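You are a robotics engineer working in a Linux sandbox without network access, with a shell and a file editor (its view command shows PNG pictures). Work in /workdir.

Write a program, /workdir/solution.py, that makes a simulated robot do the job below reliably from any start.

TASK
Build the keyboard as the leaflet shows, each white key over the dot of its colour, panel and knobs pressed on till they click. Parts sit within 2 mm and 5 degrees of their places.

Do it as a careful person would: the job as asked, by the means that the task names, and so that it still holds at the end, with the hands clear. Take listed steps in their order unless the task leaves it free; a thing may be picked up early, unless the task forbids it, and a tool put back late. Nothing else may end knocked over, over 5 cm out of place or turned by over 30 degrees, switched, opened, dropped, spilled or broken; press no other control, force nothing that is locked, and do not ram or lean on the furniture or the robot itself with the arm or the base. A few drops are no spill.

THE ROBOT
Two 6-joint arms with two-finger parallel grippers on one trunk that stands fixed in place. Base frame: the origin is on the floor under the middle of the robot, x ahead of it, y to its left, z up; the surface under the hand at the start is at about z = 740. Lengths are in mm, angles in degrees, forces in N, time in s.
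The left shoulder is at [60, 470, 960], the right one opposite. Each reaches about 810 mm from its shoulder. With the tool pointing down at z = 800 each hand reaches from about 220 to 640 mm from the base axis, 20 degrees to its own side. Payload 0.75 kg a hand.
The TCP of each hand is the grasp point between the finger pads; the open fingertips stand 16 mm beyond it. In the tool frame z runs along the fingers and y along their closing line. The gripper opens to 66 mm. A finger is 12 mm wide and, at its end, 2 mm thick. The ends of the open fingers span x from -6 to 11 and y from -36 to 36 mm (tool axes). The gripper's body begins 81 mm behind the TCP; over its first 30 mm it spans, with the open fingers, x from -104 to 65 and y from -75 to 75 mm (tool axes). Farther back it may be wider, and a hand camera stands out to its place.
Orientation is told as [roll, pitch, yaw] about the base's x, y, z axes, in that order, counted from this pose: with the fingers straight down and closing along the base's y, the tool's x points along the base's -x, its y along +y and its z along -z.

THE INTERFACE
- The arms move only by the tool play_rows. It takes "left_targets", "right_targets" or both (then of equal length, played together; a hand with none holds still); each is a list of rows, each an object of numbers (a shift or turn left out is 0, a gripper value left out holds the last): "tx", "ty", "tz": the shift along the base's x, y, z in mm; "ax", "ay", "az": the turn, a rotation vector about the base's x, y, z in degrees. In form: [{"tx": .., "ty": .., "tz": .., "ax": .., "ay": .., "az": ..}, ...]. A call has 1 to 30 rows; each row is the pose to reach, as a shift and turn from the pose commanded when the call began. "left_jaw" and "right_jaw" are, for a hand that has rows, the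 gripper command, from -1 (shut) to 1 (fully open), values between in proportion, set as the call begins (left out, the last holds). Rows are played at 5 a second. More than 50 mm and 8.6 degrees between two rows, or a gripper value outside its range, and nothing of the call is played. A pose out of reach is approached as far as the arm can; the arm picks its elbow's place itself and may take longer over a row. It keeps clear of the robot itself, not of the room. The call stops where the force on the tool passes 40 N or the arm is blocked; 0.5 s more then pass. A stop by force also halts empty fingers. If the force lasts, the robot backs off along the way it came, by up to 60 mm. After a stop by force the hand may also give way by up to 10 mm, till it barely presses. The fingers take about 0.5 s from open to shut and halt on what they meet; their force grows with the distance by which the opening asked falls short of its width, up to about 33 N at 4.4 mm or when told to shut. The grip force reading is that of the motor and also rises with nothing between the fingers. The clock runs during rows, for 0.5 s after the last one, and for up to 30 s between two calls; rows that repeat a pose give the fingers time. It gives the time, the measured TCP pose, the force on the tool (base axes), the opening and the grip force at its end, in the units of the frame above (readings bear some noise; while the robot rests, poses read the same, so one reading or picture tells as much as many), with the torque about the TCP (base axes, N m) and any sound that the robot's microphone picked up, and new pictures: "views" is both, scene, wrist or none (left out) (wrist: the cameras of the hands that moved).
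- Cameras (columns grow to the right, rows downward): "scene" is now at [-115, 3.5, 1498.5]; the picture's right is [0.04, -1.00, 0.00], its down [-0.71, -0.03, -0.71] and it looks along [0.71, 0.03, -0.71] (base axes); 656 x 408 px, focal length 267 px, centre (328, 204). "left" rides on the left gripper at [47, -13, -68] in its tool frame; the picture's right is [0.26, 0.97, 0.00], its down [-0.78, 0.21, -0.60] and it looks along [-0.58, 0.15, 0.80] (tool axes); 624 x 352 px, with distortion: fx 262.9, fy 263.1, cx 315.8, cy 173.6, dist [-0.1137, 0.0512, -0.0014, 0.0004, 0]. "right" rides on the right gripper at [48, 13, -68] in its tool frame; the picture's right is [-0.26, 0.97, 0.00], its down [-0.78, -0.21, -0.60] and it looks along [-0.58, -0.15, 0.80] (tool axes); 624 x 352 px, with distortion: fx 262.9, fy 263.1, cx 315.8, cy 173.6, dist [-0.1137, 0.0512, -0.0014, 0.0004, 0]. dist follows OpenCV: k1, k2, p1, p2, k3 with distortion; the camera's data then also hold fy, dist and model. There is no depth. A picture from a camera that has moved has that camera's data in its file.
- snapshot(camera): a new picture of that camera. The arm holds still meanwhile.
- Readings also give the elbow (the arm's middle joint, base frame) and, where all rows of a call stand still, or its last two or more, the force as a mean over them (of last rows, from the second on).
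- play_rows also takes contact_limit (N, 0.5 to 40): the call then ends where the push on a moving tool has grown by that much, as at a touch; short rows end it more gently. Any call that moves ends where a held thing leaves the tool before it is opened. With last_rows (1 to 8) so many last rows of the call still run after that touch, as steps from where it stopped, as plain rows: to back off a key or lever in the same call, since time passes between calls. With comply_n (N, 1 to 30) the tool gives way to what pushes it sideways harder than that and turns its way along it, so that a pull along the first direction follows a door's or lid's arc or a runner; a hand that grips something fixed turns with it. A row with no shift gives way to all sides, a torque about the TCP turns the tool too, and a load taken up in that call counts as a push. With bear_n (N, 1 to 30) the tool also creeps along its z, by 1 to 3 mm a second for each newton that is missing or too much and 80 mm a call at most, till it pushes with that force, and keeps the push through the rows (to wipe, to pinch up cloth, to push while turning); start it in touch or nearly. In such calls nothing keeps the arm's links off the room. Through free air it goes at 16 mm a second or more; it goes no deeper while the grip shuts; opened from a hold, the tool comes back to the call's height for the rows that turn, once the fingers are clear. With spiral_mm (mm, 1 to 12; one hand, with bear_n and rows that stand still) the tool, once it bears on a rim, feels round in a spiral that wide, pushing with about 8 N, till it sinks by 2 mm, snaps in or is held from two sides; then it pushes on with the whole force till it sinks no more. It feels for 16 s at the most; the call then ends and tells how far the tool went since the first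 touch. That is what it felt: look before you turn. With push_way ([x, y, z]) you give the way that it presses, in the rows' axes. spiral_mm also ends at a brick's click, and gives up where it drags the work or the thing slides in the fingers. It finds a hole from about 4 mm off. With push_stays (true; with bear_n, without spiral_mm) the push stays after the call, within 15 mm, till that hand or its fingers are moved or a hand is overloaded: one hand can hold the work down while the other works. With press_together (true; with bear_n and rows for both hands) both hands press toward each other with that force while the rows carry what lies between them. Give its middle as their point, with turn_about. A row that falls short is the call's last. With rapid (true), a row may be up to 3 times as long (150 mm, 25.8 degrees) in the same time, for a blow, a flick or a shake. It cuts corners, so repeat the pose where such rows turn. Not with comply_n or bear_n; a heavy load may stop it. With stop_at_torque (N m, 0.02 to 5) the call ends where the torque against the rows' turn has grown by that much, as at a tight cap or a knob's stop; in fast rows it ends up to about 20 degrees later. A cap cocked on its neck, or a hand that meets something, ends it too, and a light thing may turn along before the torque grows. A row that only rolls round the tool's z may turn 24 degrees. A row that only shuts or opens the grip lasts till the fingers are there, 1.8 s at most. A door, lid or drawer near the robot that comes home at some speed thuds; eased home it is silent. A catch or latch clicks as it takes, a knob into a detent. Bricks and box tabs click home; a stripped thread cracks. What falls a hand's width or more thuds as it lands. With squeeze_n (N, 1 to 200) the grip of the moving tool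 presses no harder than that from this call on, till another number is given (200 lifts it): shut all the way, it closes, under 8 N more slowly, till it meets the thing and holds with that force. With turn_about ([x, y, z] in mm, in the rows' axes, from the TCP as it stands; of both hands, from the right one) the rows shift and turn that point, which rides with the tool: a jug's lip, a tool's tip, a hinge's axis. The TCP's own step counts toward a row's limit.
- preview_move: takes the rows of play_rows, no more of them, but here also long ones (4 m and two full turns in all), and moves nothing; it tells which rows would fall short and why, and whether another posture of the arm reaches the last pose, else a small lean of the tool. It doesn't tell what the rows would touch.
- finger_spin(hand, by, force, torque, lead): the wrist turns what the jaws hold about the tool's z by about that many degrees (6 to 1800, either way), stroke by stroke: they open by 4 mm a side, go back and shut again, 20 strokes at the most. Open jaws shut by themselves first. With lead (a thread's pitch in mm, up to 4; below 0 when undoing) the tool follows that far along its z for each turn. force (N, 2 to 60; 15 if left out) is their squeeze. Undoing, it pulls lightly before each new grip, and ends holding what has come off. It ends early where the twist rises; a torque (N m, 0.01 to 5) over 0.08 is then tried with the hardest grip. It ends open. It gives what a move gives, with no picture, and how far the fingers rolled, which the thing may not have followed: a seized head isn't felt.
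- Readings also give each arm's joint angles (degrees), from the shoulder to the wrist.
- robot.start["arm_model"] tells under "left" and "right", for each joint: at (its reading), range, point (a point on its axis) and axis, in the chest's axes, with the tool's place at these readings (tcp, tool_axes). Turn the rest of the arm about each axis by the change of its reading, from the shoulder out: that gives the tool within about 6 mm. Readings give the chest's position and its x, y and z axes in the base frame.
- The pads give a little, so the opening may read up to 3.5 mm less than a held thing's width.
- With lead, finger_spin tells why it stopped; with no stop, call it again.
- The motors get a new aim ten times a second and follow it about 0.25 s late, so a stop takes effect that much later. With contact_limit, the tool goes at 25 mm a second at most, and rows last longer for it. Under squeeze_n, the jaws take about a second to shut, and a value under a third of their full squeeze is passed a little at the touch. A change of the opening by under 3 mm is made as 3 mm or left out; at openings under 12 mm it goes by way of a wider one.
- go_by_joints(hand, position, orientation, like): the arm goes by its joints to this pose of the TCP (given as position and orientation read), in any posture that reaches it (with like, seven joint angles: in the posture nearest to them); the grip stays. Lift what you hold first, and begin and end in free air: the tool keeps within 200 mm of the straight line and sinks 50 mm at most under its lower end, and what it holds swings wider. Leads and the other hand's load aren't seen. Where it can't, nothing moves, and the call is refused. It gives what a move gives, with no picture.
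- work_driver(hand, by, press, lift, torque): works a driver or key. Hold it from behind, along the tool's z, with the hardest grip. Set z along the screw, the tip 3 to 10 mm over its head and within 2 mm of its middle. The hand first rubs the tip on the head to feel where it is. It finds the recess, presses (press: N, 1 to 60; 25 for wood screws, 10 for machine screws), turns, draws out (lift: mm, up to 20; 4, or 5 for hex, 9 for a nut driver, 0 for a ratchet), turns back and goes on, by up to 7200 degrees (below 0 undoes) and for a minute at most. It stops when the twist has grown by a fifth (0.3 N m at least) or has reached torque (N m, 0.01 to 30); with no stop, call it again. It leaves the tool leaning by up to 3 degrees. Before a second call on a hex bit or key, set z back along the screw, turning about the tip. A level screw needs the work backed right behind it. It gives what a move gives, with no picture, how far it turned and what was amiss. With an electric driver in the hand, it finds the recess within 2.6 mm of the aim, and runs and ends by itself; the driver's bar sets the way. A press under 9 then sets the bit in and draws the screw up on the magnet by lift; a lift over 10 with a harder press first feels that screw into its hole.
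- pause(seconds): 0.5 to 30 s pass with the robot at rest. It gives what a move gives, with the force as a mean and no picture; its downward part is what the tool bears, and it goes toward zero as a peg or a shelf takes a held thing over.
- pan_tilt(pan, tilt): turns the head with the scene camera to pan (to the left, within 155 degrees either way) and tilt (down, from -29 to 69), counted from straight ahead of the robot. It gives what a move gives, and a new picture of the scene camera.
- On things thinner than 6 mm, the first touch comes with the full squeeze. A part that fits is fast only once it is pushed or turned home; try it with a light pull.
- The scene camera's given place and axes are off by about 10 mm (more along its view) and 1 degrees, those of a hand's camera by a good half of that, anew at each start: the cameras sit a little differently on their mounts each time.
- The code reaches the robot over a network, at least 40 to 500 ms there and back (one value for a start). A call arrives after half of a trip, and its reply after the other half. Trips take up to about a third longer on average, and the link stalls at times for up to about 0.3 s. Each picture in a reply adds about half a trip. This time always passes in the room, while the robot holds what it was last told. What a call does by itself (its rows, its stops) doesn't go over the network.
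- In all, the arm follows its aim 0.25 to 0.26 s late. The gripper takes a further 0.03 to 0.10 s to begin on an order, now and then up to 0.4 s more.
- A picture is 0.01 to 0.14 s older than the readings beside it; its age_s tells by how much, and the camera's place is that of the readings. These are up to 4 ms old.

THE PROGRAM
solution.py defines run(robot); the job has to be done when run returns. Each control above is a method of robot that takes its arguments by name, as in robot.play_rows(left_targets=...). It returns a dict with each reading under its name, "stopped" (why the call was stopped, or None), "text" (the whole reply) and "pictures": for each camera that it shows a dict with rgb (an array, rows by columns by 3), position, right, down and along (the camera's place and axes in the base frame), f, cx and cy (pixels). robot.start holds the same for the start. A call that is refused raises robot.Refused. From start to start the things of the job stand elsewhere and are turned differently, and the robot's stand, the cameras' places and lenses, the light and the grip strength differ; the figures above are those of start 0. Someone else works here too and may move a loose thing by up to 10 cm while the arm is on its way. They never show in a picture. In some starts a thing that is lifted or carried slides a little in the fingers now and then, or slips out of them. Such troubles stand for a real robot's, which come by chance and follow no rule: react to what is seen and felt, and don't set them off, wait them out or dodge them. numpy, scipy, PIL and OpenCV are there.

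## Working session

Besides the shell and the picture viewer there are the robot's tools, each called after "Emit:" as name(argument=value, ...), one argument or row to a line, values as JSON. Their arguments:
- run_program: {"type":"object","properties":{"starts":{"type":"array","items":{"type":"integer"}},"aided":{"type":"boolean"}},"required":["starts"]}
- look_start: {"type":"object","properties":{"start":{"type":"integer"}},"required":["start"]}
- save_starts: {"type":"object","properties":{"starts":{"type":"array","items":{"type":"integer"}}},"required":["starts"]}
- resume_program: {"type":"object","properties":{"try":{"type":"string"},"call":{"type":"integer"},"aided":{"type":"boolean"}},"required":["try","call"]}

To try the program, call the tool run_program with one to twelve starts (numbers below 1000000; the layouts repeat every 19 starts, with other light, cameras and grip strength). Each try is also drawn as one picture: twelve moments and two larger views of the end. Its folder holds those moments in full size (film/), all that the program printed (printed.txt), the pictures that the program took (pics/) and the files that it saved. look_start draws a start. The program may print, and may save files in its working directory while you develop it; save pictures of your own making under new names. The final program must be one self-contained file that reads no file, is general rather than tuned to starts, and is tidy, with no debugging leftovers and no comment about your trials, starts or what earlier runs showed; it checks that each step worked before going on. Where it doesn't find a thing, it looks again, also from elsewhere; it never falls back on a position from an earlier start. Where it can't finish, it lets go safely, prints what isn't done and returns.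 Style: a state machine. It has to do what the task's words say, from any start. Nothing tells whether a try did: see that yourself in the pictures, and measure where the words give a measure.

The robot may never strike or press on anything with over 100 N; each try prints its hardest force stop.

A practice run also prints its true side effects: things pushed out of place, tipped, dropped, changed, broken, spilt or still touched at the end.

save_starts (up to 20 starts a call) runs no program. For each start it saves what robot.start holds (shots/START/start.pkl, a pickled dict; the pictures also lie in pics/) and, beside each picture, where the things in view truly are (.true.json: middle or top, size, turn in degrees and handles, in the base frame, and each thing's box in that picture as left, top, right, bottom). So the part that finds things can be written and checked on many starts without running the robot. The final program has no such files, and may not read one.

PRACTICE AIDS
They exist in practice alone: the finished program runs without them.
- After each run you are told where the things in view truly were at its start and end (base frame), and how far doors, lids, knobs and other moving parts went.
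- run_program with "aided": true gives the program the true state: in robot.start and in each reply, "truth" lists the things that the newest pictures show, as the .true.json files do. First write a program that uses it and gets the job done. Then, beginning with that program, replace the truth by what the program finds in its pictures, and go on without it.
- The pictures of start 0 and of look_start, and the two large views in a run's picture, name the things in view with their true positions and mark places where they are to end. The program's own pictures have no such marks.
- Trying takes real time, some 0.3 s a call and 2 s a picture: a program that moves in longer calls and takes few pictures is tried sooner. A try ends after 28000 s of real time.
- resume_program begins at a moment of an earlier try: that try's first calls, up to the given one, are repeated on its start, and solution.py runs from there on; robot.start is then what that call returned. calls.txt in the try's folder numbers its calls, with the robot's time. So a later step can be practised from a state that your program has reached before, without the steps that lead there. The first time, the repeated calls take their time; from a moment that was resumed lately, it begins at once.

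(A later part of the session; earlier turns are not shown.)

```bash
cd /workdir; sed -n 282,308p src/80_builder.py; cat src/40_arm.py
```

```text
            for slot in slots:
                if found and self.rummages < 5 and seating(shape, inv(bench.case @ slot) @ fit.pose)[0] < 2 and fit.pose[2, 2] > 0.95:
                    self.slot, self.placed = slot, True
                    return self.check
            bench.things += [Thing(shape, fit.pose, fit.share, sure, fallen=True)] * int(found)
        return self.choose

    def inspect(self):
        """Looks at the part from the side, then from just above the grip, and measures it in both views."""
        arm, thing = self.arm, self.thing
        along, slant = (thing.pose @ self.grip['site'])[:3, 0], 24
        if thing.shape is KNOB:
            along, slant = (None, 24) if abs(thing.pose[2, 2]) > 0.8 else (thing.pose[:3, 0], 36)
        side = self.look(thing.middle, max(170, 1.25 * norm(thing.shape.high - thing.shape.low)), slant, along, arm,
                         arm.solve(thing.pose @ self.grip['pose']), whim=0.3 * (self.tries - 1))
        self.bench.observe(side)
        thing = min(self.candidates(), key=lambda other: norm(other.middle - self.thing.middle), default=None)
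        if thing is None or norm(thing.middle - self.thing.middle) > 15 or not self.replan(thing):
            return self.choose
        relief = Relief(self.bench)
        tools = np.array([shift(z=rise) for rise in (28, 40, 55, 70)]) @ thing.pose @ self.grip['pose']
        hover = tools[np.argmin(relief.cost(arm, tools, [OPEN]).clip(0, 9) + np.arange(4) * 0.7)]
        arm.travel(hover, rest=2, views='wrist')
        above = arm.view()
        if not self.bench.measure(thing, side, above):
            if not thing.fallen:
                self.bench.observe(above)
# ---------------------------------------------------------------- the arms

UPPER_ARM, FOREARM, WRIST_TO_TCP = (60.0, 300.0), 300.0, 199.7
JOINT_LOW = np.array([-150.0, -60.0, 26.0, -160.0, 12.0, -168.0])
JOINT_HIGH = np.array([150.0, 68.8, 165.0, 160.0, 120.0, 168.0])
HALF_SLACK = np.array([0.13, 0.83, 0.35, 0.11, 0.18, 0.17])
RUN_UP = np.array([0.15, 0.45, 0.3, 0.3, 0.3, 0.4])
EASY_ROOM = np.array([10.0, 10.0, 25.0, 15.0, 15.0, 12.0])
STIFFNESS = np.radians([300.0, 248.0, 232.0, 60.0, 500.0, 500.0]) * 1000
PARKED = np.array([-15.0, 5, 105, 0, 65, -80])
DOWN = turn('y', 180)
DOWNWARD = np.array([0.0, 0.0, -1.0])
TIP = (4.25, 0.0, 16.1)
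OPEN = 66.0
# Balls round the hand and wrist (middle, radius) that the robot keeps off its platform's front edge (x, z).
BALLS = np.array([(3, 34, -5, 34), (3, -34, -5, 34), (1, 30, -71, 62), (1, -30, -71, 62), (-92, 0, -113, 43), (0, 0, -203, 67)])
PLATFORM_EDGE = np.array([[157.0], [830.0]])

MOUNTS = {side: frame((47.6, 12.55 * s, -68.15), Rotation.from_matrix(
    [[-0.256 * s, -0.7757, -0.5769], [0.9667, -0.2055 * s, -0.1528 * s], [0, -0.5968, 0.8024]]).as_matrix())
    for side, s in (('left', -1), ('right', 1))}

# One finger in the tool's frame, y counted from its inner face: its straight edges, and two hulls.
FINGER_EDGES = [((8.8, 2.73, 14.69), (17.31, 19.73, -24.57), 30), ((7.2, -0.08, 16.2), (1.4, -0.13, 16.13), 6),
                ((-1.24, 0.05, 14.28), (-19.61, 5.18, -35.83), 30)]
FINGER_HULLS = [np.array([(9.1, 0, 16.2), (9.1, 2.1, 16.2), (-0.6, 0, 16.1), (-0.6, 2.1, 16.1), (19.4, 24.2, -34.8),
                          (22.4, 6.6, -34.8), (-30.3, 8.2, -65), (-30.3, 25, -65)]),
                np.array([(x, y, z) for y in (6.9, 26.2) for x, z in
                          [*circle(15.7, -50.7, 13.2, 16), (-20, -55), (15.7, -78), (18.5, -33)]])]
FINGER_PLANES = [ConvexHull(hull).equations for hull in FINGER_HULLS]
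BODY = np.array([(x, y, -81) for x in np.linspace(-30, 30, 6) for y in np.linspace(-75, 75, 14)]
                + [(x, y, z) for x, z in ((-42, -81), (-54, -81), (-66, -81), (-78, -85), (-91, -90), (-104, -95),
                                          (-104, -108), (-104, -121), (-104, -135)) for y in np.linspace(-33, 33, 7)]
                + [(x, y, z) for x, z in ((40, -72), (48, -65), (57, -59), (66, -68), (66, -80)) for y in np.linspace(-26, 26, 6)])
FINGER = np.concatenate([np.linspace(FINGER_HULLS[0][i], FINGER_HULLS[0][j], n) for i, j, n in
                         ((0, 2, 4), (1, 3, 4), (0, 5, 14), (1, 4, 14), (2, 6, 22), (3, 7, 22))])
TRAVEL_Z = 828.0


def both_fingers(points, width):
    points = points + (0, width / 2, 0)
    return points, points * (1, -1, 1)


def hand_points(width):
    return np.concatenate([BODY, *both_fingers(FINGER, width)])


def platform_gap(tools):
    beyond = np.maximum(tools[..., 0:3:2, :3] @ BALLS[:, :3].T + tools[..., 0:3:2, 3:] - PLATFORM_EDGE, 0)
    return (np.hypot(beyond[..., 0, :], beyond[..., 1, :]) - BALLS[:, 3]).min(-1)


def finger_gap(points, width):
    """How far points in the tool's frame lie outside the fingers."""
    points = np.stack([points[..., 0], np.abs(points[..., 1]) - width / 2, points[..., 2]], -1)
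    return np.min([(points @ planes[:, :3].T + planes[:, 3]).max(-1) for planes in FINGER_PLANES], 0)


class FingerOutline:
    """The fingers' straight edges at one opening, in the form that `Fit` takes."""
    solids, tone = (), 0

    def __init__(self, width):
        self.samples = np.array([np.r_[point, (line[1] - line[0]) / norm(line[1] - line[0]), 0, 0, -1, 0, 0, -1, 0]
                                 for edge in FINGER_EDGES
                                 for line in both_fingers(np.linspace(*edge), width) for point in line])


def hand_axes(yaw, lean):
    """Fingers down, turned by yaw; a lean brings the camera on top."""
    return turn('z', yaw) @ turn('y', lean) @ DOWN


class Blocked(Exception):
    """A move was stopped or could not be made."""


class Arm:
    """One arm with its calibration, driven in joint space with the joints' slack made up for."""

    def __init__(self, robot, side):
        self.robot, self.side = robot, side
        self.sign = -1 if side == 'left' else 1
        self.shoulder = np.array([60.0, -470.0 * self.sign, 960.0])
        self.offsets, self.seat, self.mount = np.zeros(6), SAME, MOUNTS[side]
        self.trim, self.way = np.zeros(6), np.ones(6)
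        self.load, self.clicks = None, 0
        self.read(robot.start)
        self.meant, self.aim = self.joints, self.forward(self.joints + self.sag(self.joints))

    def forward(self, q):
        s = self.sign
        return (shift(*self.shoulder) @ turn('z', s * q[0]) @ turn('y', q[1]) @ shift(UPPER_ARM[0], 0, UPPER_ARM[1])
                @ turn('y', q[2]) @ shift(z=FOREARM) @ turn('z', s * q[3]) @ turn('y', q[4]) @ turn('z', s * q[5])
                @ shift(z=WRIST_TO_TCP))

    def inverse(self, pose):
        """The joints' angles for a pose or a stack of poses."""
        x, y, z = np.moveaxis(pose[..., :3, 3] - pose[..., :3, 2] * WRIST_TO_TCP - self.shoulder, -1, 0)
        upper, crook, swing = np.hypot(*UPPER_ARM), np.arctan2(*UPPER_ARM), np.arctan2(y, x)
        bend = np.arccos(np.clip((x * x + y * y + z * z - upper ** 2 - FOREARM ** 2) / (2 * upper * FOREARM), -1, 1))
        lift = np.arctan2(np.hypot(x, y), z) - np.arctan2(FOREARM * np.sin(bend), upper + FOREARM * np.cos(bend))
        rows = np.moveaxis(pose[..., :3, :3], (-2, -1), (0, 1))
        ahead, side = np.cos(swing) * rows[0] + np.sin(swing) * rows[1], np.cos(swing) * rows[1] - np.sin(swing) * rows[0]
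        under = np.cos(lift + bend) * ahead - np.sin(lift + bend) * rows[2]
        along = np.sin(lift + bend) * ahead + np.cos(lift + bend) * rows[2]
        return np.degrees(np.stack([self.sign * swing, lift - crook, bend + crook, self.sign * np.arctan2(side[2], under[2]),
                                    np.arccos(np.clip(along[2], -1, 1)), self.sign * np.arctan2(along[1], -along[0])], -1))

    def sag(self, q):
        """What gravity asks of the command beyond the joints' angles."""
        return np.array([0, -0.94 * np.sin(np.radians(q[1])) - 0.97, -0.53 * np.sin(np.radians(q[1] + q[2])), 0, 0.08, 0])

    def read(self, reply):
        self.reply = reply
        axes = Rotation.from_euler('xyz', reply[self.side + '_orientation'], degrees=True).as_matrix()
        self.reading = frame(reply[self.side + '_position'], axes @ DOWN[:3, :3])
        self.joints = self.inverse(self.reading)
        self.width = reply[self.side + '_width']
        self.clicks += any(sound in str(reply.get('heard')) for sound in ('snap', 'click'))

    @property
    def holding(self):
        return self.load is not None and self.width > self.load.width - 5

    def tool_at(self, q):
        return self.forward(q + self.offsets) @ self.seat

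    @property
    def tool(self):
        return self.tool_at(self.joints)

    def solve(self, tool):
        return self.inverse(tool @ inv(self.seat)) - self.offsets

    def strain(self, tools, rise=70.0):
        """How near poses, and the same poses raised, bring the joints to their limits or the hand to the robot's platform."""
        q = np.stack([self.solve(tools), self.solve(shift(z=rise) @ tools)])
        room, gap = np.minimum(q - JOINT_LOW, JOINT_HIGH - q).min(0), platform_gap(tools)
        strain = (np.clip(1 - room / EASY_ROOM, 0, 1) ** 2).sum(-1) + np.clip((45 - gap) / 25, 0, None) ** 2
        return np.where((room.min(-1) > 0) & (gap > 14), strain, np.inf)

    def view(self):
        """The hand camera's picture of the last reply, or a new one."""
        if self.side not in self.reply.get('pictures', ()):
            self.play([self.aim], views='wrist')
        view = View(self.reply['pictures'][self.side], self.tool @ self.mount)
        view.joints, view.width = self.joints, self.width
        self.mask_fingers(view)
        return view

    def mask_fingers(self, view):
        fingers = np.zeros_like(view.free)
        for hull in FINGER_HULLS:
            for points in both_fingers(hull, self.width):
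                fill_hull(fingers, view.project(apply(self.tool, points)), 1)
        view.free[cv2.dilate(fingers, np.ones((9, 9), np.uint8)) > 0] = 0

    def play(self, aims, width=None, **options):
        """Plays commanded poses as rows, with more rows between those that lie far apart."""
        rows, last = [], self.aim
        for aim in aims:
            step = untwist(inv(last) @ aim)
            count = int(max(norm(step[:3]) / 48, norm(step[3:]) / 8.3)) + 1
            rows += [last @ twist(step * (k + 1) / count) for k in range(count)]
            last = aim
        if width is not None:
            options[self.side + '_jaw'] = float(np.clip(width / OPEN * 2 - 1, -1, 1))
        views = options.pop('views', 'none')
        while rows:
            chunk, rows = rows[:30], rows[30:]
            moves = [np.r_[row[:3, 3] - self.aim[:3, 3], untwist(row @ inv(self.aim))[3:]] for row in chunk]
            options[self.side + '_targets'] = [dict(zip(('tx', 'ty', 'tz', 'ax', 'ay', 'az'), move.tolist())) for move in moves]
            self.read(self.robot.play_rows(views='none' if rows else views, **options))
            self.aim = chunk[-1]
            if self.reply['stopped'] or 'out of reach' in self.reply['text']:
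                self.aim = self.forward(self.joints + self.sag(self.joints))
                raise Blocked(self.reply['stopped'] or 'out of reach')

    def command(self, q, way):
        slack = HALF_SLACK + (0, 0.59 * np.sin(np.radians(max(q[1], 0))), 0, 0, 0, 0)
        return self.forward(q + self.sag(q) + self.trim + slack * way)

    def follow(self, path, then=(), way=None, rest=1, learn=0.5, **options):
        """Leads the joints along a path, taking up each joint's slack where it turns round.

        The angles in `then` follow with the slack taken up in the given way.
        """
        last, aims = self.joints, []
        for q in path:
            moving = np.abs(q - last) > 0.015
            self.way = np.where(moving, np.sign(q - last), self.way)
            aims.append(self.command(q, self.way))
            last = np.where(moving, q, last)
        for last in then:
            self.way = way
            aims.append(self.command(last, way))
        self.play(aims + aims[-1:] * rest, **options)
        self.meant, self.trim = last, self.trim + learn * (last - self.joints)

    def poise(self, tool, down=DOWNWARD, lead=(), **options):
        """Comes to rest just short of a pose, with every joint's slack taken up as for a descent through it."""
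        q = self.solve(tool)
        rate = self.solve(shift(*down) @ tool) - q
        way = np.where(rate >= 0, 1.0, -1.0)
        step = 4 * rate + way * RUN_UP
        trim, before = self.trim, np.inf
        for _ in range(4):
            self.follow([*lead, *[q - 2 * step] * 3], [q - 1.5 * step, q - step], way, 2, 0.8, **options)
            lead, beyond = (), self.joints - q
            foreseen = self.tool_at(q + np.where(beyond * way > 0, beyond, 0.2 * (beyond + step)))
            if norm(apply(foreseen, TIP) - apply(tool, TIP)) < 0.9:
                break
            short = (apply(self.tool_at(self.meant), TIP) - apply(self.tool, TIP)) @ down
            if short > max(5, 0.7 * before):
                self.trim = trim
                raise Blocked('something is in the way')
            before = short

    def sink(self, tool, drop, down=DOWNWARD, **options):
        """Goes on from being poised, through the pose and by `drop` beyond it, without turning a joint round.

        It aims a little short, then makes up for what the readings lack. Tells by how much it stays short.
        """
        def lag():
            return drop - (apply(self.tool, TIP) - apply(tool, TIP)) @ down

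        below = [self.solve(shift(*depth * down) @ tool) for depth in np.linspace(0, drop - 0.8, int(drop / 3.5) + 2)]
        self.follow([], [*np.linspace(self.meant, below[0], 4)[1:3], *below], self.way, 2, 0)
        self.deepen(np.clip(lag(), 0, 3.5) * (lag() < 6), down, **options)
        return lag()

    def deepen(self, depth, down=DOWNWARD, **options):
        tool = self.tool_at(self.meant)
        below = [self.solve(shift(*step * down) @ tool) for step in np.linspace(0, depth, int(depth / 3.5) + 2)[1:]]
        self.follow([], below, self.way, 1, 0, **options)

    def press(self, tool, force):
        """Bears straight down at the fingertips, asking of each joint what makes it give its share of the force.

        Most of the shoulder's slack is left out, since taking it up would read as a force.
        """
        q = self.solve(tool)
        levers = np.array([apply(self.tool_at(q + step), TIP)[2] - apply(tool, TIP)[2] for step in 0.1 * np.eye(6)]) / np.radians(0.1)
        give = -force * levers / STIFFNESS
        way = np.where(np.abs(levers) > 15, np.sign(give), np.sign(self.way)) * (1, 0.3, 1, 1, 1, 1)
        self.follow([], [q + give * 0.8, q + give], way, 2, 0)

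    def straight(self, start, goal, step):
        motion = untwist(inv(start) @ goal)
        count = int(max(norm(motion[:3]) / step, norm(motion[3:]) * 5 / step)) + 1
        return [self.solve(start @ twist(motion * (k + 1) / count)) for k in range(count)]

    def line(self, tool, step=12.0, **options):
        """Moves the tool straight to a pose."""
        self.follow(self.straight(self.tool, tool, step), **options)

    def lifted(self, tool):
        """The pose, raised till the hand and its load are at travelling height and clear of the platform."""
        points = hand_points(OPEN)
        if self.load is not None:
            points = np.r_[points, apply(self.load.held, self.load.shape.corners)]
        tool = shift(z=max(0.0, TRAVEL_Z - apply(tool, points)[:, 2].min())) @ tool
        while platform_gap(tool) < 14:
            tool = shift(z=4) @ tool
        return tool

    def route(self, tool):
        """The path up to travelling height, across by the joints, and down to a pose."""
        here = self.tool
        up, over = self.lifted(here), self.lifted(tool)
        start, goal = self.solve(up), self.solve(over)
        poses = [self.tool_at(start + (goal - start) * t) for t in np.linspace(0, 1, 9)]
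        steps = np.array([untwist(inv(a) @ b) for a, b in zip(poses, poses[1:])])
        count = int(8 * max(norm(steps[:, :3]).max() / 42, norm(steps[:, 3:]).max() / 7.5)) + 1
        path = self.straight(here, up, 20.0) if up[2, 3] > here[2, 3] + 1 else []
        for t in np.r_[0.4, np.arange(1, count + 1) + 0.1, count + 0.7, count + 1] / (count + 1):
            path.append(self.solve(self.lifted(self.tool_at(start + (goal - start) * t))))
        return path + (self.straight(over, tool, 15.0) if over[2, 3] > tool[2, 3] + 1 else [])

    def travel(self, tool, **options):
        self.follow(self.route(tool), **options)

    def park(self):
        if np.abs(self.joints - PARKED).max() > 5:
            self.travel(self.tool_at(PARKED))

    def grip(self, width, rows=2, **options):
        self.play([self.aim] * rows, width=width, **options)

    def looking(self, target, distance, axes):
        """The tool's poses that show a point in the clear part of the picture, and the camera's rays to it."""
        rays = (axes @ self.mount)[..., :3, :3] @ (0, -0.17, 0.985)
        tools = axes.copy()
        tools[..., :3, 3] = target - distance * rays - axes[..., :3, :3] @ self.mount[:3, 3]
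        return tools, rays
```

```bash
cd /workdir; cat src/70_planning.py
```

```text
# ---------------------------------------------------------------- grips and plans

class Step:
    """One part of the leaflet and its place. Heights count from there.

    From `entry` down the part must be in line with its place; at `meet` its holes meet their pins.
    A part that has to click is pressed with the `forces` in turn.
    """

    def __init__(self, name, shape, place, entry, meet, yaws=(0,), forces=()):
        self.name, self.shape, self.entry, self.meet, self.forces = name, shape, entry, meet, forces
        self.slots = np.array([shift(*place) @ turn('z', yaw) for yaw in yaws])


STEPS = [Step('contact strip', STRIP, (73, 0, 0), 24, 8),
         *[Step(f'{colour} key', key, (20, y, RAIL_Z), 17, PIN_Z - RAIL_Z) for colour, key, y in
           zip(('red', 'orange', 'yellow', 'green', 'teal', 'blue', 'purple', 'pink'), WHITE_KEYS, FRONT_PINS)],
         *[Step(f'black key {k + 1}', BLACK_KEY, (44, y, RAIL_Z), 17, PIN_Z - RAIL_Z) for k, y in enumerate(BLACK_PINS)],
         Step('wheel', WHEEL, (33.7, 122.3, 22.5), 26, 9, (0, 180)),
         Step('panel', PANEL, (128, 0, DECK_Z), 24, 20.2, forces=(10, 16, 22, 27, 32)),
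         *[Step(f'knob {k + 1}', KNOB, (128, y, 35.5), 13.5, 11.8, range(0, 360, 15), (6, 11, 16, 22, 28)) for k, y in enumerate(SHAFTS)]]

PRESS_POINTS = {PANEL: [(2, 30), (2, -30)]}


def seating(shape, pose):
    """How far a part with this pose in its slot's frame is off sideways, and how high its highest end stands."""
    reach = np.array([[-0.4], [0.4]]) * (shape.high - shape.low) * longest(shape) * (shape not in SPIN_AXIS)
    moves = apply(pose, shape.middle + reach) - shape.middle - reach
    return norm(moves[:, :2]).max(), moves[:, 2].max()


# Stretches that can be pinched: their axes, the places along x, their extent in y and z.
STRETCHES = {BLACK_KEY: [(SAME, (4, 16, 28, 38), -5.6, 5.6, 0, 26.8), (SAME, (58,), -5.9, 5.9, 0, 15.8)],
             STRIP: [(turn('z', 90), (-70, -45, -22, 0, 22, 45, 70), -6.9, 6.9, 0, 5.9)],
             PANEL: [(turn('z', 90), (-75, -50, -25, 0, 24, 50, 75), -17.3, 36.7, 0, 7.7)],
             KNOB: [(turn('z', yaw), (0,), -9.6, 9.6, 0, 15.6) for yaw in range(0, 180, 15)]
             + [(turn('y', -90) @ turn('x', -90), (7.8,), -9.6, 9.6, -9.6, 9.6)],
             WHEEL: [(SAME, (0,), -6.7, 6.7, -19.8, 19.8)],
             **{key: [(SAME, (-22, -8, 4), -11, 11, 0, 15.7),
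                      (SAME, (28, 39, 52, 66, 80), *key.solids[1].corners[[0, 2], 1], 0, 15.7)] for key in WHITE_KEYS}}
# Grips that show the part and its pins to the camera: places, camera sides, least, best and greatest lean.
FITTING = {BLACK_KEY: ((28,), (180,), 12, 30, 42), STRIP: ((-22, 0, 22), (0, 180), -15, 5, 30),
           PANEL: ((-75, -25, 0, 24), (0, 180), -15, 22, 42), KNOB: ((0,), (0, 180), 0, 25, 42),
           WHEEL: ((0,), (0, 180), -30, 22, 42), **{key: ((52,), (180,), 22, 32, 42) for key in WHITE_KEYS}}
LEANS = (-40, -30, -15, 0, 12, 22, 28, 33, 38, 42)
SKEWED = 40.0
# A fallen knob is set down tipped by this much toward upright, and drops the rest of the way.
RIGHTING = 72
GRIP = np.dtype([('pose', float, (4, 4)), ('site', float, (4, 4)), ('width', float), ('opening', float),
                 ('cost', float), ('fitting', float)])
# The greatest turns about the upright and about the part's length, for parts that lie too far off for a square grip.
SKEWS = {STRIP: (25, 28), PANEL: (18, 5), KNOB: (0, 25), WHEEL: (25, 15), **{key: (56, 38) for key in (BLACK_KEY, *WHITE_KEYS)}}
STANDS = {STRIP: Shape([box(-32, 32, y - 5, y + 5, -9, -2) for y in (-60, 60)], step=99),
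          PANEL: Shape([box(-44, 24, y - 5, y + 5, -9, -2) for y in (-60, 60)], step=99),
          WHEEL: Shape([box(-16, 16, -15, 15, -22, 5)], step=99)}
PINS = Shape([box(x - 1.7, x + 1.7, y - 1.7, y + 1.7, 0, PIN_Z) for x, ys in
              ((20, FRONT_PINS), (44, BLACK_PINS), (102, REAR_PINS + BLACK_PINS)) for y in ys], step=99)
HAND = hand_points(0)
HAND_SPREADING = hand_points(1) - HAND
HAND_MARGIN = np.clip((8 - HAND[:, 2]) * 0.09, 0, 8)


def hands(tools, widths, which=slice(None)):
    """The points of the hand at many poses and openings."""
    points = HAND[which] + np.reshape(widths, (-1, 1, 1)) * HAND_SPREADING[which]
    return points @ tools[:, :3, :3].transpose(0, 2, 1) + tools[:, None, :3, 3]


def apart(poses, pose):
    return norm((poses - pose)[:, :3].reshape(-1, 12) * np.tile((50, 50, 50, 1), 3))


def hands_clear(pose, width, grip):
    """Whether a second hand can come to a grip and shut, and the first, which holds at this pose and width, can leave."""
    up = grip['site'][:3, 2]
    pairs = [(pose, width, shift(*back * up) @ grip['pose'], grip['opening']) for back in (0, 12, 30)]
    pairs += [(pose @ shift(z=-back), opening, grip['pose'], grip['width']) for back, opening in ((0, width), (0, width + 12), (20, width + 12))]
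    for first, first_width, second, second_width in pairs:
        ones, others = apply(inv(second) @ first, hand_points(first_width)), apply(inv(first) @ second, hand_points(second_width))
        if min(finger_gap(ones, second_width).min(), finger_gap(others, first_width).min()) < 6:
            return False
        if (cKDTree(ones).query(hand_points(second_width))[0] < 4 + 2.5 * HAND_MARGIN).any():
            return False
    return True


def stretch_grips(shape, index, roll, traits=None):
    """Ways to pinch a stretch that lies rolled by some angle: the square ones, or skewed ones with given traits.

    Traits are the place, the camera's side, the lean, the turns about the upright and the stretch, and the depth's loss.
    A grip's site has its y across the pinch and its z toward the hand.
    """
    axes, places, *extent = STRETCHES[shape][index]
    fit_places, fit_sides, least, best, greatest = FITTING[shape]
    corners = apply(turn('x', -roll), box(0, 1, *extent).corners)
    (_, y0, z0), (_, y1, z1) = corners.min(0), corners.max(0)
    full, skewed = 15.5 if shape is KNOB and z1 - z0 > 19 else min(9.5, z1 - z0 - 0.6), traits is not None
    if not skewed:
        traits = np.array(list(itertools.product(places, (0, 180), LEANS, [0], [0], [0])), float)
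    x, side, lean, yaw, tilt, loss = traits.T
    fitting = np.isin(x, fit_places) & np.isin(side, fit_sides) & (least <= lean) & (lean <= greatest) & (roll == 0) & (not skewed)
    depth = np.where(fitting & (shape in WHITE_KEYS), 5.8 if shape is WHITE_KEYS[-1] else 6.5, np.minimum(full - loss, z1 - z0 - 0.6))
    grips = np.zeros(len(x), GRIP)
    site, pose = np.tile(SAME, (2, len(x), 1, 1))
    site[:, 0, 3], site[:, 1, 3], site[:, 2, 3] = x, (y0 + y1) / 2, z1 - depth / 2
    pose[:, :3, :3] = Rotation.from_euler('XZY', np.c_[tilt, yaw + side // 180 * 180, lean + 180], degrees=True).as_matrix()
    pose[:, 2, 3] = 4.85 * np.abs(pose[:, 2, 0]) - depth / 2
    grips['site'] = axes @ turn('x', roll) @ site
    grips['pose'] = grips['site'] @ pose @ shift(*np.negative(TIP))
    grips['width'] = y1 - y0
    slant = 14 * np.abs(pose[:, 0, 1]) + 6 * np.abs(pose[:, 2, 1])
    grips['opening'] = np.minimum((y1 - y0 + slant) / np.abs(pose[:, 1, 1]) + 13, OPEN)
    off_balance = np.abs(x - apply(inv(axes), shape.middle)[0] + 8 * (shape in WHITE_KEYS) + 4 * (shape is BLACK_KEY)) / 45
    missed = (full - depth + (y1 - y0) / 2 * np.abs(np.tan(np.radians(tilt)))).clip(0)
    risk = missed / 2 + np.abs(yaw) / 9 + (z1 - z0) / (y1 - y0) * (missed / 2 + np.abs(tilt) / 12)
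    grips['cost'] = off_balance + np.abs(lean - 12) / 70 + (SKEWED + risk) * skewed
    grips['fitting'] = np.where(fitting, off_balance + np.abs(lean - best) / 30, np.inf)
    return grips


def straddling(shape, grips):
    """Those grips whose open fingers are clear of the part."""
    return grips[[shape.depth(hands(grip['pose'][None], grip['opening'] - 2, HAND[:, 2] > -8)).max() < -0.5 for grip in grips]]


@functools.cache
def square_grips(shape, index, roll):
    return straddling(shape, stretch_grips(shape, index, roll))


def upward(shape, pose):
    """The stretches and their rolls that face up in this pose."""
    ways = {(index, roll): (pose @ stretch[0] @ turn('x', roll))[2, 2]
            for index, stretch in enumerate(STRETCHES[shape]) for roll in range(0, 360, 180 if shape is KNOB else 90)}
    return [way for way in ways if ways[way] > max(ways.values()) - 0.05]


def grips_from_above(shape, pose):
    return np.concatenate([square_grips(shape, *way) for way in upward(shape, pose)])


class Relief:
    """The heights of all that stands on the table, save one thing, in the case's frame."""

    def __init__(self, bench, but=None):
        self.into = shift(300, 750) @ inv(bench.mat)
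        self.heights = np.full((1500, 700), TABLE_LEVEL, np.float32)
        fill_hull(self.heights, MAT.corners[:, :2] + 2 * np.sign(MAT.corners[:, :2]) + (300, 750), MAT_LEVEL)
        loose = [thing for thing in bench.things if thing is not but]
        stands = bench.stands + [(STANDS[thing.shape], thing.pose) for thing in bench.things if thing.on_stand]
        for items, margin in (([(shape, bench.case) for shape in (CASE, PINS, *bench.fitted)], 0),
                              ([(thing.shape, thing.pose) for thing in loose] + stands, 2)):
            layer = np.full_like(self.heights, -99)
            solids = [apply(self.into @ pose, solid.corners) for shape, pose in items for solid in shape.solids]
            for corners in sorted(solids, key=lambda corners: corners[:, 2].max()):
                fill_hull(layer, corners[:, :2], float(corners[:, 2].max() + margin))
            self.heights = np.maximum(self.heights, cv2.dilate(layer, np.ones((2 * margin + 1,) * 2)))
        self.heights[490:1010, 565:] = np.maximum(self.heights[490:1010, 565:], 1.7 * np.arange(135))

    def room(self, points, floor=-99.0):
        """How far points lie above what is under them."""
        points = apply(self.into, points)
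        column, row = (np.clip(np.round(points[..., k]), 0, size).astype(int) for k, size in ((0, 699), (1, 1499)))
        return points[..., 2] - np.maximum(self.heights[row, column], floor)

    def cost(self, arm, tools, widths, floor=-99.0):
        """The strain of each pose; infinite where it is out of reach or the hand touches something as it opens or shuts."""
        costs = arm.strain(tools)
        for width in widths:
            index = np.flatnonzero(np.isfinite(costs))
            for part in np.array_split(index, len(index) // 500 + 1):
                room = self.room(hands(tools[part], np.broadcast_to(width, len(tools))[part]), floor)
                costs[part] += np.where(room.min(1) > 0, 0.25 * (HAND_MARGIN - room).max(1).clip(0), np.inf)
        return costs


STAGES = np.array([shift(x, y, MAT_LEVEL) @ turn('z', yaw) for x in range(-90, 190, 22)
                   for y in range(-310, 370, 28) for yaw in range(-180, 180, 15)])
RANDOM_TURNS = np.array([frame((0, 0, 0), axes) for axes in Rotation.random(700, random_state=0).as_matrix()])


class Planner:
    """Finds how a thing gets to its place: at once, by way of a spot on the mat, or through the other hand."""

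    def __init__(self, arms, bench, step, thing):
        self.arms, self.bench, self.step, self.thing, self.shape = arms, bench, step, thing, thing.shape
        self.relief = Relief(bench, thing)
        self.upright = grips_from_above(self.shape, SAME)
        self.spots = self.favourite = self.tool = None
        self.spare = {}

    def placings(self, arm, poses, widths, slots, engaged=3.4):
        """For each grip: the cost of fitting the part with it, the slot, and the lowest height at which it can let go.

        By then the pins must be in by the depth `engaged`.
        """
        best = np.full((len(poses), 3), np.inf)
        for height in np.arange(1.5, max(self.step.meet - engaged, 2), 0.5):
            for k, slot in enumerate(slots):
                tools = self.bench.case @ slot @ shift(z=height) @ poses
                costs = self.relief.cost(arm, tools, (widths, np.minimum(widths + 7, OPEN))) + height / 10 + 0.3 * (k > 0)
                better = costs < best[:, 0]
                best[better] = np.c_[costs, np.full((len(poses), 2), (k, height))][better]
            if np.isfinite(best[:, 0]).all() or self.shape is KNOB:
                break
        return best

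    def placing(self, arm, slots):
        """The same for the part as the arm holds it."""
        return self.placings(arm, inv(arm.load.held)[None], np.array([arm.load.width]), slots, 2.2)[0]

    def shunned(self, arm, grips):
        """What it costs that grips resemble some which have failed."""
        return sum(1.5 * np.exp(-apart(grips['pose'], pose) / 15) for other, pose in self.bench.failed if other is arm)

    def fitting(self):
        """Each arm with the grips in which it can fit the part, and their costs."""
        found = []
        for arm in self.arms:
            grips = self.upright[np.isfinite(self.upright['fitting'])]
            grips['cost'] = grips['fitting'] + self.placings(arm, grips['pose'], grips['width'], self.step.slots)[:, 0]
            tools = self.bench.case @ self.step.slots[0] @ grips['pose']
            tight = ~np.isfinite(arm.strain(tools @ turn('y', 2)) + arm.strain(tools @ turn('y', -2)))
            grips['cost'] += self.shunned(arm, grips) + 6 * (tight & (len(self.step.slots) == 1))
            found.append((arm, grips[np.isfinite(grips['cost'])]))
        return found

    def picks(self, arm, grips):
        """Those grips in which the arm can take the thing where it lies, the cheapest first."""
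        narrow, shallow = grips[grips['opening'] > grips['width'] + 12.5], grips[(grips['cost'] < SKEWED) & np.isinf(grips['fitting']) & (self.shape is not STRIP)]
        narrow['opening'] -= 5
        narrow['cost'] += 0.7
        shallow['pose'][:, :3, 3] += 3 * shallow['site'][:, :3, 2]
        shallow['cost'] += 1.5
        grips = np.concatenate([grips, narrow, shallow])
        tools = self.thing.pose @ grips['pose']
        grips['cost'] += self.relief.cost(arm, shift(z=0.3) @ tools, (grips['opening'], grips['width'])) + self.shunned(arm, grips)
        if self.favourite is not None:
            grips['cost'] += np.minimum(apart(tools, self.tool) / 40, 1) if arm is self.favourite else 2
        return straddling(self.shape, np.sort(grips[np.isfinite(grips['cost'])], order='cost')[:400])

    def skewed_picks(self, arm):
        """Grips for a thing that is out of reach for square ones, drawn at random and bred."""
        shape, random, found = self.shape, np.random.default_rng(0), []
        for index, roll in upward(shape, self.thing.pose):
            places, beyond = STRETCHES[shape][index][1], 4 * (shape not in SPIN_AXIS)
            yaw, tilt = SKEWS[shape]
            low, high = np.array([(places[0] - beyond, 0, -60, -yaw, -tilt, -3), (places[-1] + beyond, 359, 60, yaw, tilt, 5.5)])
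            traits = random.uniform(low, high, (60000, 6))
            for spread in (0.1, 0.06, 0.03, 0.02, 0.01):
                grips = stretch_grips(shape, index, roll, traits)
                costs = grips['cost'] + arm.strain(self.thing.pose @ grips['pose'])
                near = np.flatnonzero(np.isfinite(costs))[:4000]
                costs = grips['cost'][near] + self.shunned(arm, grips[near]) + self.relief.cost(
                    arm, self.thing.pose @ grips['pose'][near], (grips['opening'][near] - 5, grips['width'][near]))
                best = near[np.argsort(costs)[:min(np.isfinite(costs).sum(), 25)]]
                young = traits[best].repeat(60, 0) + random.normal(size=(60 * len(best), 6)) * (high - low) * spread * (1, 0, 1, 1, 1, 2)
                traits = np.r_[traits[best], young.clip(low, high)]
                found.append(grips[best])
                if not len(best):
                    break
        return self.picks(arm, np.concatenate(found))

    def free_spots(self, axes):
        """Poses with these axes in which the part lies on the mat, well clear of everything."""
        rest = resting(self.shape, axes, 0, 0, 0)
        low, high = (f(apply(rest, self.shape.corners), 0) + margin for f, margin in ((np.min, -9), (np.max, 9)))
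        outline = np.array([(x, y, 0) for x in np.linspace(low[0], high[0], int((high - low)[0] / 12) + 2)
                            for y in np.linspace(low[1], high[1], int((high - low)[1] / 12) + 2)])
        points = outline @ STAGES[:, :3, :3].transpose(0, 2, 1) + STAGES[:, None, :3, 3]
        on_mat = ((points[..., :2] > (-122, -350)) & (points[..., :2] < (220, 395))).all((1, 2))
        points = apply(self.bench.mat, points[on_mat])
        free = self.relief.room(points).min(1) > -1
        for place in self.bench.odd_places():
            free &= norm(points[..., :2] - place[:2]).min(1) > 30
        return self.bench.mat @ STAGES[on_mat][free] @ rest

    def good_spots(self):
        """Spots from which the upright part can go straight to its place, and the costs of that."""
        if self.spots is None:
            spots = self.free_spots(SAME)[::24 if self.shape is KNOB else 1]
            spots = spots[spots[:, 1, 1] > 0.1] if self.shape is STRIP else spots
            costs = np.full(len(spots), np.inf)
            for arm, grips in self.fitting:
                for grip in np.sort(grips, order='cost')[::len(grips) // 8 + 1]:
                    costs = np.minimum(costs, grip['cost'] + self.relief.cost(arm, spots @ grip['pose'], [grip['opening'] + 6]))
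            slot = apply(self.bench.case, self.step.slots[0, :3, 3])
            costs += norm(spots[:, :3, 3] - slot) / 400
            self.spots = spots[np.isfinite(costs)], costs[np.isfinite(costs)]
        return self.spots

    def staging(self, arm, pose, width, spots, costs):
        """The cost and the spot for laying the part down from this grip."""
        costs = costs + arm.strain(spots @ pose) + np.abs(arm.solve(spots @ pose) - arm.solve(self.thing.pose @ pose)).max(1) / 250
        costs += sum(6 * np.exp(-norm(spots[:, :3, 3] - place) / 70) for place in self.bench.bad_spots)
        order = np.argsort(costs)[:min(np.isfinite(costs).sum(), 60)]
        order = order[np.isfinite(self.relief.cost(arm, shift(z=4) @ spots[order] @ pose, [min(width + 12, OPEN)]))]
        return (costs[order[0]], spots[order[0]]) if len(order) else (np.inf, None)

    def hand_over(self, giver, pose, width):
        """The cost, the part's pose and the other hand's grip for passing the part on from this grip."""
        taker, best = self.arms[1 - self.arms.index(giver)], (np.inf, None, None)
        grips = self.upright[(self.upright['pose'][:, :3, 2] @ pose[:3, 2] < 0.3) & (self.upright['cost'] < 1.6)]
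        grips = grips[[hands_clear(pose, width, grip) for grip in grips]]
        grips['cost'] += self.shunned(taker, grips)
        poses = np.concatenate([shift(x, y, TRAVEL_Z + 55) @ RANDOM_TURNS @ shift(*-self.shape.middle)
                                for x, y in ((330, -60), (330, 60), (400, 0))])

        def comfort(arm, tools):
            return arm.strain(tools, 30) + 2 * np.clip(tools[:, 2, 2] + 0.5, 0, None) + np.where(arm.sign * tools[:, 1, 2] > 0.2, 0, np.inf)

        giving = comfort(giver, poses @ pose)
        poses, giving = poses[np.isfinite(giving)], giving[np.isfinite(giving)]
        for grip in np.sort(grips, order='cost')[:12 * bool(len(poses))]:
            costs = giving + comfort(taker, poses @ grip['pose']) + grip['cost']
            k = np.argmin(costs)
            if costs[k] < best[0] and np.isfinite(self.staging(taker, grip['pose'], grip['width'], *self.any_spots(SAME))[0]):
                best = costs[k], poses[k], grip
        return best

    def any_spots(self, axes):
        """All free spots, those in the open and near the middle first."""
        key = tuple(np.round(axes, 2).flat)
        if key not in self.spare:
            spots = self.free_spots(axes)[::5]
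            around = (spots[:, :3, :3] @ self.shape.middle + spots[:, :3, 3])[:, None] + np.c_[circle(0, 0, 70, 16), np.zeros(16)]
            self.spare[key] = spots, np.abs(spots[:, 1, 3]) / 300 - self.relief.room(around).clip(-20, 0).mean(1) / 5
        return self.spare[key]

    def spots_as_held(self, site, tip=0):
        """Free spots for the part with the side up by which it is held, or tipped from that about the pinch."""
        return self.any_spots(turn('y', -tip) @ inv(frame((0, 0, 0), site[:3, :3])))

    def first_grip(self, favourite=None, tool=None):
        """The cost, the arm and the grip with which to take the thing up. An arm that is at a pose already is favoured."""
        self.favourite, self.tool, level = favourite, tool, self.thing.pose[2, 2] > 0.7
        offers = []
        if level and self.thing.sure:
            offers = [(picks[0]['cost'], arm, picks[0]) for arm, grips in self.fitting for picks in [self.picks(arm, grips)] if len(picks)]
        direct = min(offers, key=lambda offer: offer[0], default=(np.inf, None, None))
        if direct[0] < 4 + (favourite is not None):
            return direct
        picks = [self.picks(arm, grips_from_above(self.shape, self.thing.pose)) for arm in self.arms]
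        ways = [(30, lambda arm, grip: 5 + self.staging(arm, grip['pose'], grip['width'], *self.good_spots())[0])] * int(level)
        if self.shape is not KNOB:
            ways += [(6, lambda arm, grip: 15 + self.hand_over(arm, grip['pose'], grip['width'])[0])]
        elif not level:
            ways += [(30, lambda arm, grip: 10 + self.staging(arm, grip['pose'], grip['width'], *self.spots_as_held(grip['site'], RIGHTING))[0])]
        if not any(map(len, picks)):
            picks, ways = [self.skewed_picks(arm) for arm in self.arms], []
        for count, way in ways + [(1, lambda arm, grip: 25)]:
            offers = [(grip['cost'] + way(arm, grip), arm, grip) for arm, grips in zip(self.arms, picks)
                      for grip in [*grips[:count], *grips[count::len(grips) // count + 1]]]
            best = min([direct, *offers], key=lambda offer: offer[0])
            if np.isfinite(best[0]):
                break
        return best
```

```bash
cd /workdir; cat src/00_head.py src/25_parts.py; cat exp/dev.py; cat tools/brief.py tools/odd.py; cat exp/pre.py
```

```text
"""Builds the toy keyboard: contact strip, white keys, black keys, wheel, panel and knobs.

Lengths are in mm and angles in degrees. Poses are 4x4 matrices in the robot's base frame.
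"""
import copy
import functools
import itertools

import cv2
import numpy as np
from scipy.optimize import least_squares
from scipy.spatial import ConvexHull, cKDTree
from scipy.spatial.transform import Rotation


# ---------------------------------------------------------------- the kit
# The case's frame lies on its floor in the middle of the row of dots, x to the back, y to the left.
# Each part's frame has the same axes when the part is in its place.

MAT_Z = 749.0
MAT_LEVEL, TABLE_LEVEL = -10.5, -19.5
MAT = box(-113, 222, -348, 393, TABLE_LEVEL, MAT_LEVEL)
TABLE = box(-150, 290, -565, 600, -99, 99)
RAIL_Z = 9.6
PIN_Z = 21.9
DECK_Z = 27.1
FRONT_PINS = [(3.5 - i) * 23.5 for i in range(8)]
REAR_PINS = [86.95, 58.75, 30.55, 16.79, -10.07, -36.93, -63.79, -82.25]
BLACK_PINS = [72.85, 44.65, 3.36, -23.5, -50.36]
SHAFTS = [60.0, 0.0, -60.0]

CASE_WALLS = [box(-20.5, -15.7, -102.7, 148.8, 0, 11.4), box(-15.7, 148.7, -102.7, -95.8, 0, 27.1),
              box(-15.7, 84.1, 143.5, 148.8, 0, 15.0), box(-15.7, 84.1, 95.7, 101.7, 0, 23.3),
              box(84.1, 148.7, 95.7, 148.8, 0, 27.1), box(113.4, 148.7, -95.8, 95.7, 0, DECK_Z)]
CASE_BASE = box(-20.5, 148.7, -102.7, 148.8, -10.5, 0)
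CASE = Shape([CASE_BASE] + CASE_WALLS
             + [box(x - 3.9, x + 3.9, -93.9, 93.9, 0, RAIL_Z) for x in (20, 44, 102)]
             + [box(x0, x1, y - 2.5, y + 2.5, 0, 28.5) for x0, x1 in ((21.5, 28.2), (39.2, 45.9)) for y in (111.3, 133.3)]
             + [cylinder(128, y, radius, DECK_Z, top, count=12) for y in SHAFTS for radius, top in ((4.5, 35), (3, 47.3))],
             [ring(0, y, 0, 7.4) for y in FRONT_PINS], step=4.0)
CASE_HULL = Shape([box(-20.5, 148.7, -102.7, 148.8, -10.5, 11.4), box(-15.7, 148.7, -102.7, 101.7, 11.4, DECK_Z),
                   box(20, 148.7, 101.7, 148.8, 11.4, DECK_Z)], step=50)
CASE_LAYERS = [(Shape([CASE_BASE]), -1), (Shape(CASE_WALLS), 1)]


def white_key(offset, tail):
    return Shape([box(-34, 13.7, -11, 11, 0, 15.7), box(13.7, 91, offset - tail / 2, offset + tail / 2, 0, 15.7)],
                 [ring(-18.1, 0, 15.7, 7.45), ring(0, 0, 0, 1.9, -1), ring(82, offset, 0, 1.9, -1)], tone=1)


WHITE_KEYS = [white_key(rear - front, tail) for front, rear, tail in zip(FRONT_PINS, REAR_PINS, [12.6] * 3 + [11.95] * 4 + [22])]
BLACK_KEY = Shape([box(-9, 67, -5.9, 5.9, 0, 15.8),
                   Solid(rectangle(-8.8, 44.7, -5.75, 5.75), 15.8, 26.8, roof=rectangle(-3.1, 44.7, -5.3, 5.3))], step=2.0)
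STRIP = Shape([box(-6.9, 6.9, -92, 92, 0, 5.9)], [ring(0, y, 5.9, 2.2) for y in (-86, 86)])
STRIP_CLOSE_UP = Shape(STRIP.solids, [ring(0, y, 5.9, 2.2) for y in (-86, 86)] + [ring(0, 12.75 * k, 8.55, 2.7) for k in range(-6, 7)])
PANEL = Shape([box(-36.7, 17.3, -93.4, 93.4, 0, 7.7)], [ring(0, y, 7.7, 4.6) for y in SHAFTS], tone=1)
KNOB = Shape([cylinder(0, 0, 9.6, 0, 15.6)], [ring(0, 0, 16.4, 7.2)], tone=-1, step=2.0)
WHEEL = Shape([cylinder(0, 0, 19.8, -6.7, 6.7, turn('x', 90), 32), cylinder(0, 0, 3, -14, 14, turn('x', 90), 12)], tone=-1)

# ======== development wrapper
import io, time, traceback, types, base64, zlib
NAMES=['red','orange','yellow','green','teal','blue','purple','pink']
KNOWN={'strip':STRIP,'black':BLACK_KEY,'wheel':WHEEL,'panel':PANEL,'knob':KNOB,**dict(zip(NAMES,WHITE_KEYS))}
def nm(shape): return next((k for k,v in KNOWN.items() if v is shape),'?')
REG={**KNOWN,**{'stand'+nm(k):v for k,v in STANDS.items()},**{'step%d'%i:s for i,s in enumerate(STEPS)}}
RID={id(v):k for k,v in REG.items()}
CLS={c.__name__:c for c in list(globals().values()) if isinstance(c,type) and c.__module__==Builder.__module__}
class Pk(pickle.Pickler):
    def persistent_id(self,o):
        if id(o) in RID: return ('reg',RID[id(o)])
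        if isinstance(o,Spy): return ('robot',)
        if isinstance(o,types.GeneratorType): return ('none',)
        if isinstance(o,type) and CLS.get(o.__name__) is o: return ('cls',o.__name__)
        if isinstance(o,dict) and 'pictures' in o and 'text' in o: return ('reply',)
        if isinstance(o,Shape) and getattr(o,'_src',None): return ('moved',o._src[0],o._src[1].tolist())
        if isinstance(o,View): return ('none',)
class Up(pickle.Unpickler):
    def persistent_load(self,p):
        if p[0]=='reg': return REG[p[1]]
        if p[0]=='robot': return self.robot
        if p[0]=='cls': return CLS[p[1]]
        if p[0]=='reply': return self.robot.start
        if p[0]=='moved': return REG[p[1]].moved(np.array(p[2]))
def dumps(o):
    f=io.BytesIO(); Pk(f).dump(o); return f.getvalue()
def loads(b,robot):
    u=Up(io.BytesIO(b)); u.robot=robot; return u.load()
_moved=Shape.moved
def moved(self,pose):
    o=_moved(self,pose); o._src=(RID[id(self)],pose.copy()) if id(self) in RID else None; return o
Shape.moved=moved
def slim(rep):
    s=dict(rep); s['pictures']={c:{k:v for k,v in p.items() if k!='rgb'} for c,p in rep.get('pictures',{}).items()}; return s
class Spy:
    def __init__(self,robot):
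        self._r=robot; self.start=robot.start; self.Refused=robot.Refused; self.calls=[('start',{},slim(robot.start))]; self.t=robot.start['t']
    @property
    def n(self): return len(self.calls)-1
    def __getattr__(self,name):
        f=getattr(self._r,name)
        def g(**kw):
            try: rep=f(**kw)
            except self.Refused as e:
                self.calls.append((name,kw,str(e))); raise
            self.calls.append((name,kw,slim(rep))); self.t=rep.get('t',self.t)
            odd=[l for l in rep['text'].split('\n') if any(w in l.lower() for w in ('sound','click','thud','heard','stopped','short','slid','left the'))]
            if odd: print('   !!',self.n,' | '.join(odd)[:300])
            return rep
        return g
SPY=[None]; VIEWS=[]; STATES=[]
def hook(cls,name,after,before=None):
    f=getattr(cls,name)
    def g(self,*a,**k):
        pre=before(self,*a,**k) if before else None
        r=f(self,*a,**k); after(self,r,pre,*a,**k); return r
    g.__name__=name; setattr(cls,name,g)
def fm(x,p=1): return np.array2string(np.asarray(x,float),precision=p,floatmode='fixed',separator=' ').replace('\n','')
def _v(self,r,pre):
    r.n=SPY[0].n; r.side=self.side; VIEWS.append((r.n,self.side,r.pose,self.tool,self.width))
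hook(Arm,'view',_v)
hook(Load,'measure',lambda s,r,pre,view,tool,*a,**k: print('    held',view.n,'share %.2f'%r,'change',fm(untwist(inv(pre@s.site)@s.held@s.site))),lambda s,*a,**k: s.held.copy())
hook(Bench,'fit_case',lambda s,r,pre,view,guess,*a,**k: print('    case',view.n,'%.2f'%s.share,None if r is None else fm(untwist(inv(guess)@r),2)))
hook(Bench,'measure',lambda s,r,pre,thing,side,above: print('    measure',side.n,above.n,r,fm(s.shares,2),nm(thing.shape),fm(untwist(inv(pre)@thing.pose)),'at',fm(untwist(inv(s.case)@thing.pose))),lambda s,thing,*a: thing.pose.copy())
def listing(b): return ' '.join('%s%s(%.0f,%.0f q%.2f)'%(nm(t.shape),'' if t.sure else '?',*apply(inv(b.case),t.middle)[:2],t.quality) for t in b.things)
hook(Bench,'observe',lambda s,r,pre,view,*a,**k: print('    observe',view.n,view.side,'gone:',[nm(t.shape) for t in pre if not any(o.shape is t.shape and norm(o.middle-t.middle)<8 for o in s.things)],'new:',[(nm(t.shape)+'?'*(not t.sure),round(float(t.quality),2)) for t in s.things if not any(o.shape is t.shape and norm(o.middle-t.middle)<8 for o in pre)]),lambda s,*a,**k:list(s.things))
hook(Bench,'seated',lambda s,r,pre,view,*a,**k: print('    seated',view.n,r,getattr(s,'verdict',None) and '%.2f n%.0f x%.2f'%s.verdict[:3]),lambda s,*a,**k: setattr(s,'verdict',None))
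hook(Calibration,'add',lambda s,r,pre,arm,view,fit: print('    cal',view.n,arm.side,'%.2f'%fit.share))
hook(Arm,'press',lambda s,r,pre,tool,force,**k: print('    press',SPY[0].n,force,'F',s.reply[s.side+'_contact_force'],'moved',fm(apply(s.tool,TIP)-apply(tool,TIP),2),'dq',fm(s.joints-s.solve(tool),2),'cmd',fm(s.inverse(s.aim)-s.joints-s.sag(s.joints)-s.trim,2)))
hook(Arm,'grip',lambda s,r,pre,width,*a,**k: print('    grip',SPY[0].n,'%.1f'%width,'->',s.width,s.reply[s.side+'_finger_force']))
hook(Arm,'sink',lambda s,r,pre,tool,drop=0.0,down=DOWNWARD,*a,**k: print('    sink',SPY[0].n,'drop %.1f lag %.1f'%(drop,r),'miss',fm(apply(s.tool,TIP)-apply(tool,TIP)-np.multiply(down,drop),2),fm(untwist(inv(tool)@s.tool)[3:]),'q',fm(s.joints,0),'F',s.reply[s.side+'_contact_force']))
hook(Rummage,'find',lambda s,r,pre,*a: print('    rummage',[v.n for v in s.views],'share %.2f'%r.share,fm(untwist(inv(s.bench.case)@r.pose),0)))
_seating=seating
def seating(shape,pose):
    r=_seating(shape,pose); print('    seating aside %.2f rise %.2f'%r,fm(untwist(pose),2)); return r
def watch(name):
    f=getattr(Builder,name)
    def g(self):
        STATES.append((name,SPY[0].n,dumps(self)))
        print('%s call %d t=%.0f cpu=%.0f'%(name.upper(),SPY[0].n,SPY[0].t,time.process_time()),self.arm.side,self.steps[0].name if self.steps else '')
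        r=f(self)
        if name in ('survey',): print('   ',listing(self.bench))
        if name in ('choose','inspect') and r.__name__ in ('inspect','pick'):
            g_=self.grip; print('    ->',self.arm.side,nm(self.thing.shape),fm(untwist(inv(self.bench.case)@self.thing.pose),0),'cost %.1f fit %.1f'%(g_['cost'],g_['fitting']),'site',fm(g_['site'][:3,3]),'lean %.0f'%np.degrees(np.arccos(-(self.thing.pose@g_['pose'])[2,2])),'open %.0f'%g_['opening'])
        if name in ('next_step',): save()
        return r
    g.__name__=name; setattr(Builder,name,g)
for _n in 'calibrate survey next_step choose find rummage inspect pick draw_case locate_case relocate carry stage hand_over lost approach peck release press check done mend review back_off give_up finish'.split():
    if hasattr(Builder,_n): watch(_n)
def save():
    if type(SPY[0]._r).__name__!='Fake': pickle.dump(dict(calls=SPY[0].calls,views=VIEWS,states=STATES),open('log.pkl','wb'))
def start_key(robot): return round(robot.start['right_position'][0]+robot.start['left_position'][1])
def run(robot):
    spy=SPY[0]=Spy(robot)
    try:
        b=setup(spy) if 'setup' in globals() else None
        (b or Builder(spy)).run()
    except Exception:
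        print(traceback.format_exc()); builtins.print('CRASH',traceback.format_exc()[-600:])
    finally:
        print('END call %d t=%.0f cpu=%.0f'%(spy.n,spy.t,time.process_time())); save()
import sys,re
# brief.py run [from call] [to call]: compact log
t=open('/workdir/runs/%s/out.txt'%sys.argv[1]).read().split('\n'); lo=int(sys.argv[2]) if len(sys.argv)>2 else 0; hi=int(sys.argv[3]) if len(sys.argv)>3 else 10**9
full=len(sys.argv)>2; n=0; line=''
for l in t:
    m=re.match(r'([A-Z_]+) call (\d+) t=(\d+)',l)
    if m: n=int(m[2])
    if not lo<=n<=hi: continue
    if full:
        l=re.sub(r' +',' ',l).replace('[ ','[').replace(' call ',' ').replace('. ',' ').replace('.]',']'); l=re.sub(r' cpu=\d+','',l)
        if l.startswith(' grip') and 'v' not in sys.argv[-1]: l=' g '+l.split()[4]
        print(l[:200]); continue
    if m:
        if m[1]=='NEXT_STEP': print(line); line='%s t=%s %s:'%(m[2],m[3],' '.join(l.split()[6:]))
        else: line+=' '+{'CHOOSE':'c','INSPECT':'i','PICK':'p'+(l.split()+['?']*3)[5][0].upper(),'CARRY':'','APPROACH':'a','PECK':'k','RELEASE':'r','CHECK':'ch'}.get(m[1],m[1]+'@'+m[2])
    elif 'seating' in l: line+='(%.1f,%.1f)'%(float(l.split()[2]),float(l.split()[4]))
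    elif '!!' in l: line+=' <'+l.strip()[3:70]+'>'
    elif l and l[0]!=' ' and 'in its place' not in l: line+=' ['+l[:90]+']'
print(re.sub(' +',' ',line))
import sys,subprocess,re,glob
# odd.py RUNNO: only the steps that did not go the plain way
for d in sorted(glob.glob('/workdir/runs/%s_*'%sys.argv[1])):
    r=d.split('/')[-1]; L=subprocess.run(['python3','/workdir/tools/brief.py',r],capture_output=True,text=True).stdout.split('\n')
    print('==',r,open(d+'/out.txt').read().count('is in its place'),'placed',L[0][:200] if len(L[0])>30 else '')
    for l in L[1:]:
        s=re.sub(r'\([^)]*\)|@\d+| <heard[^>]*(click|snap)[^>]*>| <\d+ heard[^>]*(click|snap)[^>]*>','',l).split(':',1)[-1].strip(); s=re.sub(' +',' ',s)
        if not re.fullmatch(r'c i p. (STAGE c i p. )?a k (k )?(k )?r (PRESS )?ch DONE|FINISH END|',s): print('  ',re.sub(r'ch(\([^)]*\))+',lambda m:'ch'+m[1],l)[:int(sys.argv[2]) if len(sys.argv)>2 else 420])
import pickle, builtins
np.set_printoptions(linewidth=200,suppress=True,precision=2)
def print(*a):
    with open('out.txt','a') as f: builtins.print(*a,file=f)
```

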